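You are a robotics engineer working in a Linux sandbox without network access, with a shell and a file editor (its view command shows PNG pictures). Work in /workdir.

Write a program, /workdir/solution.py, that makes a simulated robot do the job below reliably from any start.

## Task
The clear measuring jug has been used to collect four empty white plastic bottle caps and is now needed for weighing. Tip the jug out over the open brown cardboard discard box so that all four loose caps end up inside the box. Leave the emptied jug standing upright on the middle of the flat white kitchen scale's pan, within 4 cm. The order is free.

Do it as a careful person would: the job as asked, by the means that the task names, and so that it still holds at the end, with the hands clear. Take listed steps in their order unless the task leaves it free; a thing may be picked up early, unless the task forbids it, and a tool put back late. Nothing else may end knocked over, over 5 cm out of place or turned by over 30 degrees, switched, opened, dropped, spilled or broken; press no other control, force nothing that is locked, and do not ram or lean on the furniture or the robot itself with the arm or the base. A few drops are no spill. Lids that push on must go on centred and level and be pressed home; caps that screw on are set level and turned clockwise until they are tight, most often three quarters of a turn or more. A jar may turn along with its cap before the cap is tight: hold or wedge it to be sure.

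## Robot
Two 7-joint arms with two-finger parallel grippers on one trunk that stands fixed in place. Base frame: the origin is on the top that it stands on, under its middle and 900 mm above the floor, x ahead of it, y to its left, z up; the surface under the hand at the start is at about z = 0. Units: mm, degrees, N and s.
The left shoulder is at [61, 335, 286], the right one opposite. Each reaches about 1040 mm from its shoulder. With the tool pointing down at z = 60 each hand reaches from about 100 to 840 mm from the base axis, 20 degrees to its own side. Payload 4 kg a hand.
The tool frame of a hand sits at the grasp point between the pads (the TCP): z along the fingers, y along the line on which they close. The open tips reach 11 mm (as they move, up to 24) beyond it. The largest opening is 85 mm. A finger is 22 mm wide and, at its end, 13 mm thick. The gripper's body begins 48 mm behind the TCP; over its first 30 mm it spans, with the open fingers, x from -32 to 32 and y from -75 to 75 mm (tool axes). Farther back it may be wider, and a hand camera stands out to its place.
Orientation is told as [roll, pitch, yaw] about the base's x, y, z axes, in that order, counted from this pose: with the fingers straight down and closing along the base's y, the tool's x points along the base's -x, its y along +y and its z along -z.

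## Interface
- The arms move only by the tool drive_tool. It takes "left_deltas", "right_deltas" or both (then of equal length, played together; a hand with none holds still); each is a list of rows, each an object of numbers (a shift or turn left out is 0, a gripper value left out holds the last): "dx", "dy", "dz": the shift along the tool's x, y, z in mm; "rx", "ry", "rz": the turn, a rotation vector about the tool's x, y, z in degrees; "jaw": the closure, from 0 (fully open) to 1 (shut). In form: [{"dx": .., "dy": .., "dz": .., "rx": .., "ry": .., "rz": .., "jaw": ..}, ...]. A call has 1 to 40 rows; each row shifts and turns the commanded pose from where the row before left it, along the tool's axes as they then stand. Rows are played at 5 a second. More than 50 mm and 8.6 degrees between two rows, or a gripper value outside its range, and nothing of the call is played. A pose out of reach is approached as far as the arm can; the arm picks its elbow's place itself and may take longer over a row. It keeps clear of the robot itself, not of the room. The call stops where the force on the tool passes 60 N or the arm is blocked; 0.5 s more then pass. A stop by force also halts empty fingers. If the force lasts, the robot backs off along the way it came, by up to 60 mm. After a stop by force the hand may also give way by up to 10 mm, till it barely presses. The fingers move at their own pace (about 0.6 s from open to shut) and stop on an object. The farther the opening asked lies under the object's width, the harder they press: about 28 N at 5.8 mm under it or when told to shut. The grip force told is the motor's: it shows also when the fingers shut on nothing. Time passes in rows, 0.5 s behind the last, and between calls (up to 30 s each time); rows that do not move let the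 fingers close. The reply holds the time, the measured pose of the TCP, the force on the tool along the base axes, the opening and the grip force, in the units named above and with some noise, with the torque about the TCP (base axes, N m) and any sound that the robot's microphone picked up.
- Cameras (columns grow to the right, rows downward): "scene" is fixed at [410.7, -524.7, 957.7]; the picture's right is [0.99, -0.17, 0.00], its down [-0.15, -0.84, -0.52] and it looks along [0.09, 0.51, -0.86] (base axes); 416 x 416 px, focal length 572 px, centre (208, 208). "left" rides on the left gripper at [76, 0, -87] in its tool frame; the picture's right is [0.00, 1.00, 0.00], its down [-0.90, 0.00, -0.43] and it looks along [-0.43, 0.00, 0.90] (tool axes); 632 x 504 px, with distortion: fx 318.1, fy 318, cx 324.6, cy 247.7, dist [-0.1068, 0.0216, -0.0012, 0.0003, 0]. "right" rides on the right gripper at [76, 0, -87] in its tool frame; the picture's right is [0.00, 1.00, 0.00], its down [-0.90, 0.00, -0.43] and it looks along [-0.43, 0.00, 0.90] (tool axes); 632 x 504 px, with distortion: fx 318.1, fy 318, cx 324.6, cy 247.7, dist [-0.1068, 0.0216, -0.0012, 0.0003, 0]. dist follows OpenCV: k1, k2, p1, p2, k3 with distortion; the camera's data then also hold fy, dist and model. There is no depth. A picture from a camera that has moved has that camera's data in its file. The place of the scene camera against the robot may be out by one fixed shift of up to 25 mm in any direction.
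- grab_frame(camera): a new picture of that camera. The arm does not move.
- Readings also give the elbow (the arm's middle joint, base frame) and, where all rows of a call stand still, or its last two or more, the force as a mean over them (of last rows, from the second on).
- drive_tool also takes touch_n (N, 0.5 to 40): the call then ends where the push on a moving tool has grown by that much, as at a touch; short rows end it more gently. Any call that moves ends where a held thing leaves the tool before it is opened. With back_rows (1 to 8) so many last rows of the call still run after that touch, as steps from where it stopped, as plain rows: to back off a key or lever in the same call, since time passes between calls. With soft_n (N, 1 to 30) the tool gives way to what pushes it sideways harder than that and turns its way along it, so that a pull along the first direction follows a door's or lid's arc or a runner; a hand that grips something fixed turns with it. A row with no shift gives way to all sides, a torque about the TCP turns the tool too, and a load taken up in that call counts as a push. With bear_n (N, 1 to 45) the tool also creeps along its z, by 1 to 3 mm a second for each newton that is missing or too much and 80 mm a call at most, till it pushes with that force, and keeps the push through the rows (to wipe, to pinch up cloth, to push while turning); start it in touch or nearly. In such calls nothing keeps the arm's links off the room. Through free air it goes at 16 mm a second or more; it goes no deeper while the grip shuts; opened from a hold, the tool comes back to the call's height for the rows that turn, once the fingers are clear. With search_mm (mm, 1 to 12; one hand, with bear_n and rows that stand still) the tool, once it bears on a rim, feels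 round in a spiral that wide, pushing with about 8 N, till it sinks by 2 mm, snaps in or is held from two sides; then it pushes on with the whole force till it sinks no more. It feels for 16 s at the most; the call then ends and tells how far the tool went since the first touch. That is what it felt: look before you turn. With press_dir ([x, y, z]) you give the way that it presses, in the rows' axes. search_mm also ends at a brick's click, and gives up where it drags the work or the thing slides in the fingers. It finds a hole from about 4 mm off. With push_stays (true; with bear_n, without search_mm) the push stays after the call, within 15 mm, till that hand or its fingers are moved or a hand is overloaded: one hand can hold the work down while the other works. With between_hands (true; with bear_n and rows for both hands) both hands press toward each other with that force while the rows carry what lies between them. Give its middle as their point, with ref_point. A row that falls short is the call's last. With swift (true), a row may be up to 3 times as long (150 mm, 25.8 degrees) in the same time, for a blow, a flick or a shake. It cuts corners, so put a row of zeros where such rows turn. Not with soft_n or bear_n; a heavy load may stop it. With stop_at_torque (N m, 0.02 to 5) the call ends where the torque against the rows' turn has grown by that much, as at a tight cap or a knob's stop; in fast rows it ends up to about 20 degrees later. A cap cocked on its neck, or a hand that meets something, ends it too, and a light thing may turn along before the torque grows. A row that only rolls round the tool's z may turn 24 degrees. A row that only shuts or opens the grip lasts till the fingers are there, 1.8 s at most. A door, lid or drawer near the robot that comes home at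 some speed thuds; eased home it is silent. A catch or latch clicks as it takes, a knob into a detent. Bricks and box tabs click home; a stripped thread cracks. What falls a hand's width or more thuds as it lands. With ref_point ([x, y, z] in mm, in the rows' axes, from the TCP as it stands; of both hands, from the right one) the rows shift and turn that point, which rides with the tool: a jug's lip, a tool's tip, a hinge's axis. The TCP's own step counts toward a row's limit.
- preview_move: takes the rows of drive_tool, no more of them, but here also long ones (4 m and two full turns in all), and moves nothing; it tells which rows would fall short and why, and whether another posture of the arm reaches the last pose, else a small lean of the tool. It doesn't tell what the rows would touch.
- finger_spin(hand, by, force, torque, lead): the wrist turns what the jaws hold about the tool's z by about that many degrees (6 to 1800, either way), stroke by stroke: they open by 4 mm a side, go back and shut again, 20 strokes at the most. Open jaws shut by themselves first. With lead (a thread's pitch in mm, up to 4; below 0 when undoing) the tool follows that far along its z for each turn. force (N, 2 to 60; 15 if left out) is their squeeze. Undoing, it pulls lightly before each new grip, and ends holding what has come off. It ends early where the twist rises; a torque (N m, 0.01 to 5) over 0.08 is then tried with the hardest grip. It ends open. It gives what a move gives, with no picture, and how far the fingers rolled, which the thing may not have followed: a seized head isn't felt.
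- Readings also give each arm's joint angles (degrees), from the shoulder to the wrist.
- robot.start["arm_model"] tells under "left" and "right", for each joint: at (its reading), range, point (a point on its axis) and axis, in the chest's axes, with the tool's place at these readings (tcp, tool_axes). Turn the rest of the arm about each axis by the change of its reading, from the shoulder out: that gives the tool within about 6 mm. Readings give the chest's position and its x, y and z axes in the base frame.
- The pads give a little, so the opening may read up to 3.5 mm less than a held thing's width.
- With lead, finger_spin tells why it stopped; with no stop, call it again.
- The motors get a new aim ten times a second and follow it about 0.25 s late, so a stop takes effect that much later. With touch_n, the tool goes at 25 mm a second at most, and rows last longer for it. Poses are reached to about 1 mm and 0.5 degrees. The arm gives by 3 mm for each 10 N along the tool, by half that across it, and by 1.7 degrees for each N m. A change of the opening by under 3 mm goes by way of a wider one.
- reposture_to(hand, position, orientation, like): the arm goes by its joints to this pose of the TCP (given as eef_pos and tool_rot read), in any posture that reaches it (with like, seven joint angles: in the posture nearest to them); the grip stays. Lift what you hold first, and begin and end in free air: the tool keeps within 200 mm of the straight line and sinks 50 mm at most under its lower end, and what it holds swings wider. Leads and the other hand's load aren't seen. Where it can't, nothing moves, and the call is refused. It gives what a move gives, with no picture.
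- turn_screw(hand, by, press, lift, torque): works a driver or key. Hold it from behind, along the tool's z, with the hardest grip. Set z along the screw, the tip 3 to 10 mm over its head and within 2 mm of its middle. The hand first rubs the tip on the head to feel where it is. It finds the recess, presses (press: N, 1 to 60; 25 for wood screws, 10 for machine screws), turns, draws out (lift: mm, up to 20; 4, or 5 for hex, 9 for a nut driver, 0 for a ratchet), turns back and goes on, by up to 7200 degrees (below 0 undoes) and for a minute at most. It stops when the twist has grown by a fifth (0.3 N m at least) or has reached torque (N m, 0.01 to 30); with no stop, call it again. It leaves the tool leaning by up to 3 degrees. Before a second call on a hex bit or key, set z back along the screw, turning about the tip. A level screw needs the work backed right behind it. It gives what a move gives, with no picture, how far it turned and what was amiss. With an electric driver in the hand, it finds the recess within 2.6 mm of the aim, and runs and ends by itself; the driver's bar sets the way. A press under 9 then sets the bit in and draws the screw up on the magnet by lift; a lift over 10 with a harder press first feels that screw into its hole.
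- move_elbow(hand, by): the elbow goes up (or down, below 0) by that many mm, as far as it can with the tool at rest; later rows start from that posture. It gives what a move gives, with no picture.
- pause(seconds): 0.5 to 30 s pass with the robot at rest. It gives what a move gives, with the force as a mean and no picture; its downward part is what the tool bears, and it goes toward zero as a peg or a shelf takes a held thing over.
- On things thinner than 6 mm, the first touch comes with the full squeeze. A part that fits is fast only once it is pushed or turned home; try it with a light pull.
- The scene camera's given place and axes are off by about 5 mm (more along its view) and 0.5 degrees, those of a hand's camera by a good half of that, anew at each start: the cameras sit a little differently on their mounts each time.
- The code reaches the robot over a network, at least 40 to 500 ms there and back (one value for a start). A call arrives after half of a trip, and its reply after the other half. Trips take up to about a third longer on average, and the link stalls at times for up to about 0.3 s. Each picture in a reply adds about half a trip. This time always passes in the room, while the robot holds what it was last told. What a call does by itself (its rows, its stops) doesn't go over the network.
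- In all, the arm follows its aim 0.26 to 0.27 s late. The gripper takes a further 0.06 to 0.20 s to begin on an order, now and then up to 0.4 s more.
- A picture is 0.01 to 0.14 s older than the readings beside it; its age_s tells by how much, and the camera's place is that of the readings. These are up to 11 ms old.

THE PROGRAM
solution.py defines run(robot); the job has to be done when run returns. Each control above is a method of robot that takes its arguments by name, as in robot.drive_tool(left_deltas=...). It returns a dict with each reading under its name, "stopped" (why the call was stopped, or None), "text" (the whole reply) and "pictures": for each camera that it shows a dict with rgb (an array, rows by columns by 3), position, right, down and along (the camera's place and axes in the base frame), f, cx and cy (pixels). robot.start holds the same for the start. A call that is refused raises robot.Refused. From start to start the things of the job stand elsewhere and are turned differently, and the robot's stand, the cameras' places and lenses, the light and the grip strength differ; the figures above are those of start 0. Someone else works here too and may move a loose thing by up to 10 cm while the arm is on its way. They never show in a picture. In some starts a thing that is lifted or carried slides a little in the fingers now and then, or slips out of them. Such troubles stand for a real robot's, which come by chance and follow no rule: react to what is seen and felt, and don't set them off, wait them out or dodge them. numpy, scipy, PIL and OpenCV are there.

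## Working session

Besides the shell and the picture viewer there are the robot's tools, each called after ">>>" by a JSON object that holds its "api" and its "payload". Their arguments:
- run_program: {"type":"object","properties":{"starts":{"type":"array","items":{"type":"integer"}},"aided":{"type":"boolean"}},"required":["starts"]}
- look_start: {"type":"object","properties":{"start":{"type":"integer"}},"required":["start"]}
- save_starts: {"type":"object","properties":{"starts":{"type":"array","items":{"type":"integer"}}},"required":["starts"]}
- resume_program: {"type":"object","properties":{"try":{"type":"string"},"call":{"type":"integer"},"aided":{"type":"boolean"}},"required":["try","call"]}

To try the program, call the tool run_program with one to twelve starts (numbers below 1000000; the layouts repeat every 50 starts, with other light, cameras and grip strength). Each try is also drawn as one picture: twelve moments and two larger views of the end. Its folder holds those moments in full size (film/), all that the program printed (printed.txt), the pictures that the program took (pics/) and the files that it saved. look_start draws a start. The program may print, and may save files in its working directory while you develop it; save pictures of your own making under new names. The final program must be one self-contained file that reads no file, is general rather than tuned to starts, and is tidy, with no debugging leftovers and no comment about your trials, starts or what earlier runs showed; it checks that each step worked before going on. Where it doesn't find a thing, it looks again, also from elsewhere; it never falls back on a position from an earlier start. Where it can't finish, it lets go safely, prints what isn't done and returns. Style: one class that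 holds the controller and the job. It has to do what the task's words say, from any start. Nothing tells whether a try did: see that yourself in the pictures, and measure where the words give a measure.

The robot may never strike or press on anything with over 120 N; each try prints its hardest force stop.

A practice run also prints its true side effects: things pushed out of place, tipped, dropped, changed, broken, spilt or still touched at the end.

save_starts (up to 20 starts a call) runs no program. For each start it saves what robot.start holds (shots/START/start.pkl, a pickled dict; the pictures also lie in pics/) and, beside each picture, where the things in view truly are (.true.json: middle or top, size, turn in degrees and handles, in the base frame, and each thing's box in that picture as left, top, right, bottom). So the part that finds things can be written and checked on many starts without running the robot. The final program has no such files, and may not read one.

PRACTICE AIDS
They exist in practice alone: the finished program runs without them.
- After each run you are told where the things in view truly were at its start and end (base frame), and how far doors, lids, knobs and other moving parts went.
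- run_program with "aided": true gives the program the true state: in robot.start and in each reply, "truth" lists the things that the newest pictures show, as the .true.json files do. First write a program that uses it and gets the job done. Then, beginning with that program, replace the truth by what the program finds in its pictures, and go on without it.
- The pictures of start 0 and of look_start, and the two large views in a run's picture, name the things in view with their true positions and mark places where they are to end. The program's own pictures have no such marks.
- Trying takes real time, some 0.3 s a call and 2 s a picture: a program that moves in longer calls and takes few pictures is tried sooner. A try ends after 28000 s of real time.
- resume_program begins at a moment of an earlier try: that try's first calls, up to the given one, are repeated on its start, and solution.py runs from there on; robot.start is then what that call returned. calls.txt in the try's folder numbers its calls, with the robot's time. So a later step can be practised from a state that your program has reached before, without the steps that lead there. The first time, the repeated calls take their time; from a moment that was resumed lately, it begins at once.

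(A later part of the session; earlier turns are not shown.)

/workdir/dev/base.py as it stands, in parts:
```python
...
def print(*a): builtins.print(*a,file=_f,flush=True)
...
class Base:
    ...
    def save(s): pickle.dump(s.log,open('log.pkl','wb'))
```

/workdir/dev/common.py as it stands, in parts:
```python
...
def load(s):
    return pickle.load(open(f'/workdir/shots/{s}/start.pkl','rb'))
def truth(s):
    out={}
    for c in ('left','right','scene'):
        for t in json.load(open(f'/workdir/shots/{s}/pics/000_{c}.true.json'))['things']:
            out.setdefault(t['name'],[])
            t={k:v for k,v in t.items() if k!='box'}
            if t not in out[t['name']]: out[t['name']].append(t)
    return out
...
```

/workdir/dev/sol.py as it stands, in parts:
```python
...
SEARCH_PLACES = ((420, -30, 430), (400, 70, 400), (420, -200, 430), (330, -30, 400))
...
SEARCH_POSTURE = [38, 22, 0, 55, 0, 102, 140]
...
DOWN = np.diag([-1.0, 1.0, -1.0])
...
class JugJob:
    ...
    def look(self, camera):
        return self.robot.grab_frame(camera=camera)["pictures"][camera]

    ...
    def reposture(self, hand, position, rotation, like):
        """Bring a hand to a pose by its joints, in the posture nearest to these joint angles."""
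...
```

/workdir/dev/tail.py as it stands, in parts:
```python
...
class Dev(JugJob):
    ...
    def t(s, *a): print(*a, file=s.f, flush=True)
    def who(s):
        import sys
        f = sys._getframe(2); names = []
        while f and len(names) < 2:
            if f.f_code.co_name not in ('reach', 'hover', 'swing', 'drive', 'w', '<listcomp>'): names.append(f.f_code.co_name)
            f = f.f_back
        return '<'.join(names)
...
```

```bash
cd /workdir/runs; cut -c1-260 030_start79037/trace.txt; python -c "
from PIL import Image
a=Image.open('029_start79037/film/04_72s.png').convert('RGB').crop((200,130,400,300)).resize((1000,850),Image.LANCZOS)
a.save('/workdir/dev/z.png')"
```

```text
rep:watch<find_box l t 7.5 [356, 377, 576] Fz 0.6 w 85.4 0.1 q [-26, -6, 3, 66, -20, 108, 18] el 704
 look 0 left
    see_box Box(place=array([475.1, 211.9,   0. ]), size=array([265.3, 192.4]), yaw=85.42607879638672)
rep:find_jug<work r t 10.4 [420, -30, 430] Fz -0.6 w 85.1 0.0 q [38, 23, -3, 55, 1, 102, 139] el 674
 look 1 right
    scale_model 0.79 [ 451. -259.   18.] 0.0
    jug_model 0.97 [530.5 -44.5   0. ] 20.0
    jug_model 0.87 [523.  -44.5  18. ] 20.0
find_handle<pick_up r t 16.7 [506, -120, 400] Fz -0.2 w 85.1 0.0 q [34, 26, 17, 57, -7, 98, 70] el 665
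 look 2 right
    jug_model 1.04 [524.5 -44.5   0. ] 20.0
    jug_model 0.78 [524.5 -43.   18. ] 20.0
find_handle<pick_up r t 21.3 [524, -44, 340] Fz -0.8 w 85.1 0.2 q [30, 34, -3, 54, 2, 92, 148] el 636
 look 3 right
    jug_model 0.98 [530.5 -44.5   0. ] 20.0
    jug_model 0.74 [527.5 -43.   18. ] 20.0
    find_handle (array([530.5, -44.5,   0. ]), 205)
    grip_side -75
pick_up<work r t 24.3 [545, -100, 305] Fz 0.7 w 85.1 0.1 q [19, 32, -8, 64, 0, 84, 169] el 642
pick_up<work r t 26.1 [546, -99, 191] Fz 0.2 w 50.9 0.0 q [17, 36, -10, 78, 2, 66, 169] el 624
 look 4 right
    jug_model 0.88 [530.5 -43.    0. ] 20.0
    jug_model 0.54 [526. -49.  18.] 20.0
pick_up<work r t 31.0 [545, -97, 115] Fz 0.2 w 50.9 0.0 q [14, 42, -16, 83, 8, 55, 164] el 598
 look 5 right
    jug_model 0.86 [530.5 -43.    0. ] 20.0
    jug_model 0.38 [614.5 -89.5  18. ] 0.0
grip r t 33.5 [545, -97, 115] Fz 0.5 w 3.7 18.1 q [14, 42, -16, 83, 8, 55, 164] el 599
pick_up<work r t 35.2 [544, -98, 145] Fz -3.0 w 4.4 18.0 q [13, 40, -17, 82, 8, 59, 164] el 612
pick_up<work r t 37.2 [545, -98, 304] Fz -2.8 w 4.4 18.5 q [13, 33, -20, 63, 7, 84, 165] el 641
pour<work r t 44.7 [406, 16, 305] Fz -1.2 w 3.3 16.5 q [50, 27, 5, 71, 0, 85, -50] el 659
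rep:pour<work r t 46.4 [405, 16, 305] Fz -1.3 w 3.3 17.2 q [58, 28, 19, 72, -6, 85, -45] el 656
pour<work r t 49.6 [405, 3, 382] Fz -2.5 w 3.3 16.8 q [20, 12, 15, 121, -85, 72, 40] el 699
 look 6 left
    see_box Box(place=array([475.1, 212.6,   0. ]), size=array([263.4, 192. ]), yaw=85.60128784179688)
 look 7 left
pour<work r t 53.9 [480, 308, 384] Fz -1.3 w 3.3 17.1 q [45, 36, 7, 82, -95, 44, 20] el 624
 look 8 left
    box_moved False
pour<work r t 56.1 [482, 272, 352] Fz -1.2 w 3.3 16.8 q [41, 42, 7, 96, -124, 66, 53] el 600
pour<work r t 60.2 [475, 211, 315] Fz -2.5 w 3.3 17.0 q [33, 64, -2, 98, -133, 105, 77] el 470 heard: thud, thud, thud, thud
shake<pour r t 63.2 [475, 211, 316] Fz -2.3 w 3.3 17.0 q [32, 64, -3, 98, -133, 104, 77] el 468
withdraw<pour r t 66.9 [403, 0, 384] Fz -1.5 w 3.3 17.5 q [16, 15, 13, 124, -89, 77, 47] el 693
withdraw<pour r t 70.3 [406, 17, 305] Fz -1.0 w 3.3 17.2 q [55, 28, 15, 71, -4, 85, -46] el 658
check_pour<work r t 72.4 [455, -164, 305] Fz -1.7 w 3.3 16.9 q [38, 18, 18, 85, -2, 79, -25] el 686
count_boxed<check_pour l t 74.9 [430, 211, 413] Fz -0.1 w 85.4 0.1 q [-11, -2, -32, 92, 6, 73, -23] el 704
 look 9 left
    see_box Box(place=array([480.7, 209. ,   0. ]), size=array([257.3, 177.2]), yaw=85.2363510131836)
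    see_boxed 4
rep:watch<count_boxed l t 78.8 [356, 377, 576] Fz 0.5 w 85.4 0.1 q [-30, -6, 0, 66, -21, 108, 19] el 702
 look 10 right
put_on_scale<work r t 80.5 [456, -163, 305] Fz -1.3 w 3.3 17.0 q [38, 19, 18, 85, -2, 79, -25] el 684
find_scale<put_on_scale r t 81.6 [457, -163, 306] Fz -1.3 w 3.3 16.9 q [38, 19, 18, 85, -2, 79, -25] el 682
 look 11 right
    scale_model 0.68 [ 445. -251.   18.] 0.0
put_on_scale<work r t 83.5 [449, -195, 305] Fz -1.5 w 3.3 16.4 q [36, 16, 19, 88, -1, 78, -22] el 690
put_on_scale<work r t 85.2 [451, -195, 172] Fz -1.3 w 3.3 16.6 q [35, 24, 19, 103, -5, 55, -20] el 668
 look 12 right
    scale_model 0.54 [ 445. -251.   18.] 0.0
set_down<put_on_scale r t 89.2 [449, -195, 137] Fz -0.6 w 3.3 17.7 q [34, 28, 18, 106, -6, 49, -20] el 660 stopped in row 12 (right hand): the force on the tool changed by as much as was asked; the commanded pose now lies on the row's line, as far along as the
grip r t 91.0 [449, -195, 137] Fz -0.3 w 51.1 0.1 q [34, 28, 18, 106, -6, 49, -20] el 660
withdraw<set_down r t 92.9 [449, -194, 305] Fz 0.3 w 51.1 0.1 q [36, 16, 19, 88, -1, 78, -22] el 690
 look 13 right
    scale_model 0.74 [ 445. -251.   18.] 0.0
    jug_model 0.77 [ 434.5 -249.5    0. ] 60.0
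    jug_model 0.99 [ 439.  -246.5   18. ] 50.0
```

View /workdir/dev/z.png

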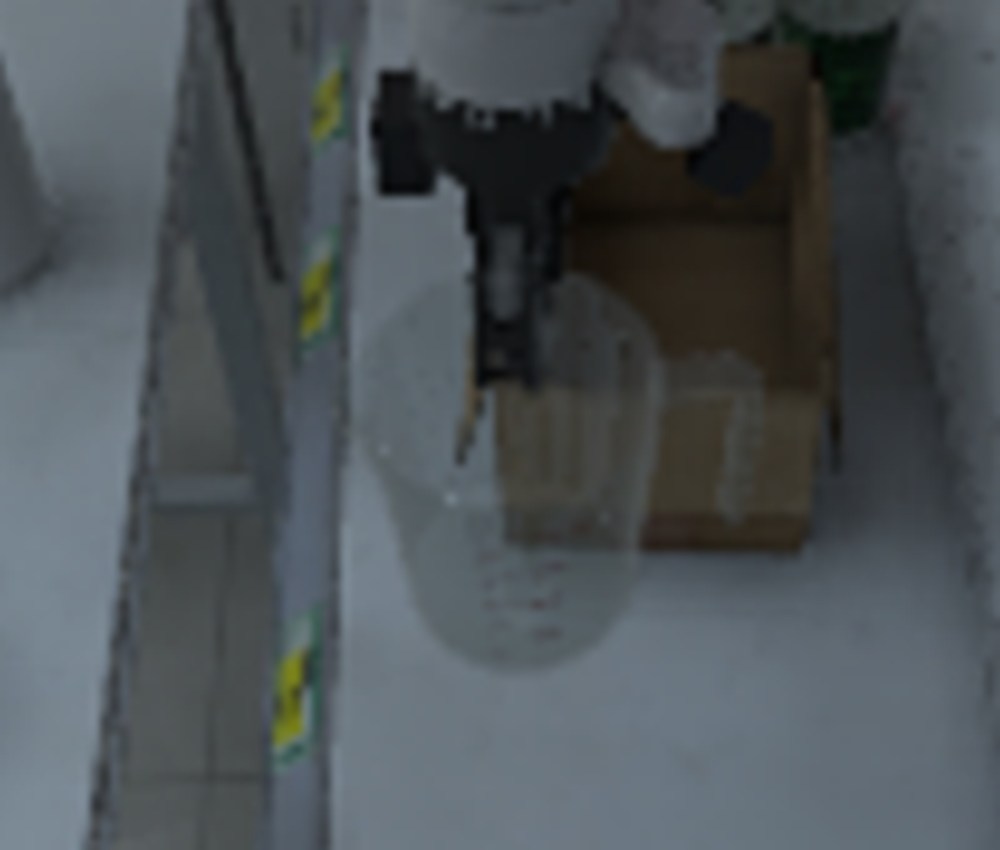

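```bash
cd /workdir/dev; cat > t30.py <<'E'
import json, numpy as np, cv2
from PIL import Image
d='../runs/029_start79037/'
c=json.load(open(d+'pics/000_scene.json')); print(c)
im=np.array(Image.open(d+'film/04_72s.png').convert('RGB'))[:,120:520]
S=5; im=cv2.resize(im,None,fx=S,fy=S,interpolation=cv2.INTER_CUBIC)
im=np.clip(im*1.5,0,255).astype(np.uint8)
def pr(P):
    q=(P-np.array(c['position']))@np.array([c['right'],c['down'],c['along']]).T
    return (q[:,:2]/q[:,2:]*c['f']+[c['cx'],c['cy']])*400/416*S
a=np.linspace(0,2*np.pi,40)
for r,z in ((60,335),(50,190)):
    for u,v in pr(np.c_[400+r*np.cos(a),-40+r*np.sin(a),z+0*a]): cv2.circle(im,(int(u),int(v)),3,(255,0,0),-1)
for u,v in pr(np.array([[406,17,305.]])): cv2.circle(im,(int(u),int(v)),5,(0,255,0),-1)
A=im[650:1500,400:1300]
B=[np.array(Image.open(f).convert('RGB'))[40:250,200:560] for f in (d+'pics/030_left.png', sorted(__import__('glob').glob('../runs/030_start79037/pics/*_left.png'))[4])]
B=np.vstack([cv2.resize(b,(728,425),interpolation=cv2.INTER_CUBIC) for b in B])
Image.fromarray(np.hstack([A,B])).save('z.png')
E
python t30.py; ls ../runs/030_start79037/pics/*left.png
```

```text
{'position': [419.2, -513.6, 957.3], 'right': [0.999, -0.0444, 0.0], 'down': [-0.0351, -0.7896, -0.6127], 'along': [0.0272, 0.6121, -0.7903], 'f': 417.2, 'cx': 208.0, 'cy': 208.0, 'age_s': 0.026}
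../runs/030_start79037/pics/000_left.png
../runs/030_start79037/pics/003_left.png
../runs/030_start79037/pics/026_left.png
../runs/030_start79037/pics/028_left.png
../runs/030_start79037/pics/030_left.png
../runs/030_start79037/pics/041_left.png
```

View /workdir/dev/z.png

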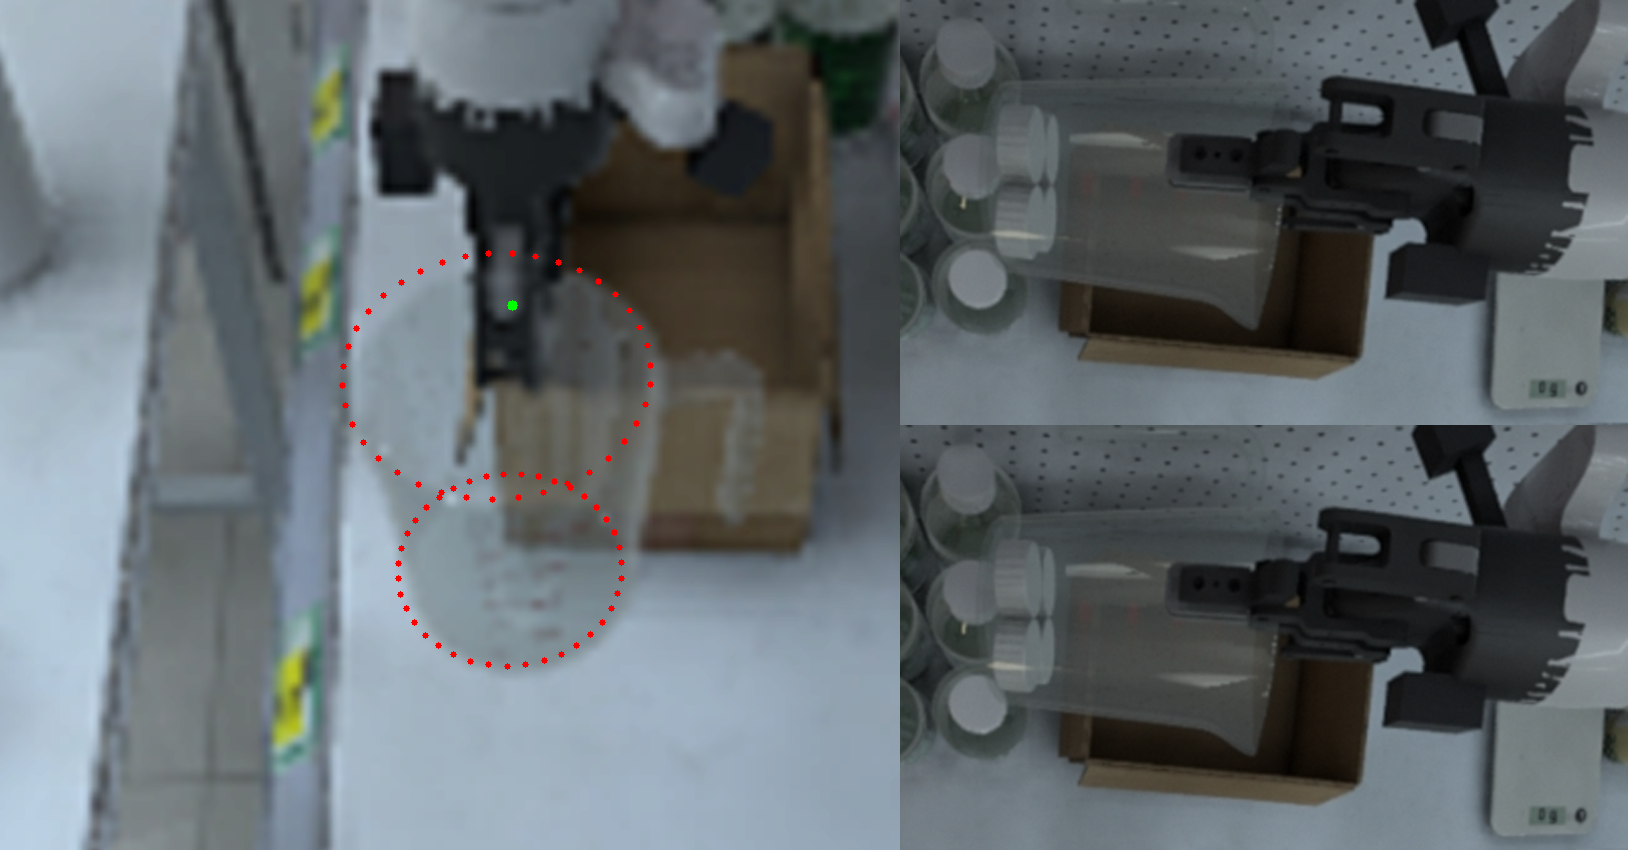

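```bash
cd /workdir/dev; cat > drop.py <<'E'

# ---- drop injection (development only)
class Dropper(Dev):
    def __init__(s, robot):
        super().__init__(robot)
        s.plan = None; s.dropped = False; s.seen = {}
    def find_box(s):
        b = super().find_box()
        if s.plan is None:
            k = min(PLANS, key=lambda k: np.linalg.norm(b.place[:2] - TABLE[k]))
            s.plan = PLANS[k]; print('layout', k, 'drop', s.plan)
        return b
    def play(s, hand, rows, **k):
        if s.holding and hand == 'right' and not s.dropped:
            tag = s.who().split('<')[0]; s.seen[tag] = s.seen.get(tag, 0) + 1
            if (tag, s.seen[tag]) == s.plan[:2]:
                s.dropped = True
                n = max(1, int(len(rows) * s.plan[2])); rows = [dict(r) for r in rows[:min(n + 2, 38)]]
                rows[min(n, len(rows)) - 1]['jaw'] = 0.85
                s.t('DROP')
                s.state = s.robot.drive_tool(right_deltas=rows); s.robot.pause(seconds=0.5)
                rows = [{'jaw': 1.0}]
                k = {}
        return super().play(hand, rows, **k)
    def find_jug(s):
        if s.dropped and SURVEY_ONLY:
            for place in SEARCH_PLACES:
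                s.reposture('right', place, DOWN, SEARCH_POSTURE); s.look('right')
            s.reposture('right', SEARCH_PLACES[0], DOWN, SEARCH_POSTURE)
            raise SystemExit
        return super().find_jug()
def run(robot):
    j = Dropper(robot)
    try: j.run()
    except SystemExit: pass
    finally: pickle.dump(j.log, open('looks.pkl', 'wb'))
E
cat > mkd.py <<'E'
import sys
from common import truth
T=[[float(x) for x in truth(s)['delivery carton'][0]['centre'][:2]] for s in range(40)]
open('../solution.py','w').write(open('sol.py').read()+open('tail.py').read()+f'\nTABLE={T}\nPLANS={sys.argv[1]}\nSURVEY_ONLY={sys.argv[2]}\n'+open('drop.py').read())
print({k:T[k] for k in eval(sys.argv[1])})
E
python mkd.py "{0:('pick_up',2,.5),1:('pour',1,.2),2:('pour',1,.8),3:('pour',2,.5),4:('pour',3,.6),5:('pour',5,.8),6:('withdraw',1,.7),7:('withdraw',2,.6),8:('check_pour',1,.2),9:('check_pour',1,.7),10:('put_on_scale',1,1),11:('put_on_scale',3,.5)}" True; cat common.py lk.py; cat ../shots/0/pics/000_scene.true.json 2>/dev/null | head -c 1200
```

```text
{0: [369.0, 186.0], 1: [428.0, 297.0], 2: [462.0, 248.0], 3: [432.0, 299.0], 4: [512.0, 298.0], 5: [442.0, 242.0], 6: [512.0, 248.0], 7: [408.0, 238.0], 8: [417.0, 287.0], 9: [536.0, 209.0], 10: [487.0, 212.0], 11: [357.0, 262.0]}
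import pickle, json, numpy as np, cv2
def load(s):
    return pickle.load(open(f'/workdir/shots/{s}/start.pkl','rb'))
def truth(s):
    out={}
    for c in ('left','right','scene'):
        for t in json.load(open(f'/workdir/shots/{s}/pics/000_{c}.true.json'))['things']:
            out.setdefault(t['name'],[])
            t={k:v for k,v in t.items() if k!='box'}
            if t not in out[t['name']]: out[t['name']].append(t)
    return out
def project(p, X):
    X=np.asarray(X,float)
    d=X-np.asarray(p['position'])
    x=d@np.asarray(p['right']); y=d@np.asarray(p['down']); z=d@np.asarray(p['along'])
    x=x/z; y=y/z
    if 'dist' in p:
        k1,k2,p1,p2,k3=p['dist']
        r2=x*x+y*y
        k=1+k1*r2+k2*r2*r2+k3*r2**3
        x,y=x*k+2*p1*x*y+p2*(r2+2*x*x), y*k+p1*(r2+2*y*y)+2*p2*x*y
    return np.stack([p['cx']+p['f']*x, p['cy']+p.get('fy',p['f'])*y],-1)
def stretch(im,lo=1,hi=99):
    a,b=np.percentile(im,[lo,hi])
    return np.clip((im.astype(float)-a)/(b-a)*255,0,255).astype(np.uint8)
def ortho(p,z,x0=200,x1=760,y0=-450,y1=600,res=1.0):
    xs=np.arange(x0,x1,res); ys=np.arange(y0,y1,res)
    X,Y=np.meshgrid(xs,ys,indexing='ij')
    uv=project(p,np.stack([X,Y,np.full_like(X,z)],-1)).astype(np.float32)
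    return cv2.remap(p['rgb'],uv[...,0],uv[...,1],cv2.INTER_LINEAR)
def jug_axis(s):
    j=truth(s)['measuring jug'][0]
    a=np.radians(j['yaw']); u=np.array([np.cos(a),np.sin(a)])
    return np.array(j['centre'][:2])-14.5*u,u
import glob
def views(pattern,tag,cam):
    out=[]
    for d in sorted(sum([glob.glob(f'/workdir/runs/{p}_*') for p in pattern.split(',')],[])):
        L=pickle.load(open(d+'/log.pkl','rb')); T={}
        for t,r in L:
            for x in (r.get('truth') or []):
                if x['name']!='bottle cap': T[x['name']]=x
            if t==tag and cam in (r.get('pictures') or {}): out.append((d.split('/')[-1],r['pictures'][cam],dict(T,caps=[x for x in r.get('truth') or [] if x['name']=='bottle cap' and x['centre'][2]<170])))
    return out
def taxis(T):
    j=T['measuring jug']; a=np.radians(j['yaw'])
    return np.array(j['centre'][:2])-14.5*np.array([np.cos(a),np.sin(a)]),j['yaw']
def patch(p,c,yaw,z,hu,hv,res):
    a=np.radians(yaw); u=np.array([np.cos(a),np.sin(a)]); v=np.array([-u[1],u[0]])
    U,V=np.meshgrid(np.arange(-hu,hu+res/2,res),np.arange(-hv,hv+res/2,res),indexing='ij')
    P=np.dstack([c[0]+U*u[0]+V*v[0],c[1]+U*u[1]+V*v[1],np.full(U.shape,float(z))])
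    uv=project(p,P).astype(np.float32)
    return cv2.remap(p['rgb'].astype(np.float32),uv[...,0],uv[...,1],cv2.INTER_CUBIC)
import sys
from common import *
ims=[]
for a in sys.argv[1:]:
    r,ks=a.split(':'); L=pickle.load(open(f'../runs/{r}/looks.pkl','rb'))
    for k in ks.split(','):
        w,c,p,_=L[int(k)]; im=cv2.resize(stretch(p['rgb'],0.5,99.8),(474,378),interpolation=cv2.INTER_AREA)
        cv2.putText(im,f'{r} {k} {w}',(3,14),0,0.45,(255,0,0),1); ims.append(im)
while len(ims)%3: ims.append(ims[0]*0)
cv2.imwrite('z.png',np.vstack([np.hstack(ims[i:i+3]) for i in range(0,len(ims),3)])[:,:,::-1])
{"time_s": 0.0, "things": [{"name": "measuring jug", "centre": [557.0, -64.0, 73.0], "size": [173.0, 120.0, 145.0], "yaw": -171.0, "tilt": 0, "foot_top_z": [0.0, 145.0], "handles": [[477.0, -77.0, 80.0]], "box": [196, 193, 297, 287]}, {"name": "delivery carton", "centre": [369.0, 186.0, 75.0], "size": [288.0, 207.0, 150.0], "yaw": -92.0, "tilt": 0, "foot_top_z": [0.0, 150.0], "box": [69, 66, 183, 226]}, {"name": "kitchen scale pan", "top": [448.0, -255.0, 18.0], "size": [146.0, 140.0], "yaw": -90.0}, {"name": "bottle cap", "centre": [587.0, -40.0, 12.0], "size": [39.0, 39.0, 16.0], "yaw": -79.0, "tilt": 0, "foot_top_z": [4.0, 21.0], "box": [246, 236, 267, 259]}, {"name": "bottle cap", "centre": [593.0, -78.0, 12.0], "size": [39.0, 39.0, 16.0], "yaw": -83.0, "tilt": 0, "foot_top_z": [4.0, 21.0], "box": [254, 254, 275, 277]}, {"name": "bottle cap", "centre": [548.0, -46.0, 12.0], "size": [39.0, 39.0, 16.0], "yaw": -83.0, "tilt": 0, "foot_top_z": [4.0, 21.0], "box": [226, 243, 247, 265]}, {"name": "bottle cap", "centre": [555.0, -84.0, 12.0], "size": [39.0, 39.0, 16.0], "yaw": -80.0, "tilt": 0, "foot_top_z": [4.0, 21.0], "box": [233, 261, 255, 284]}, {"name": "bottle cap",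 "centre": [
```

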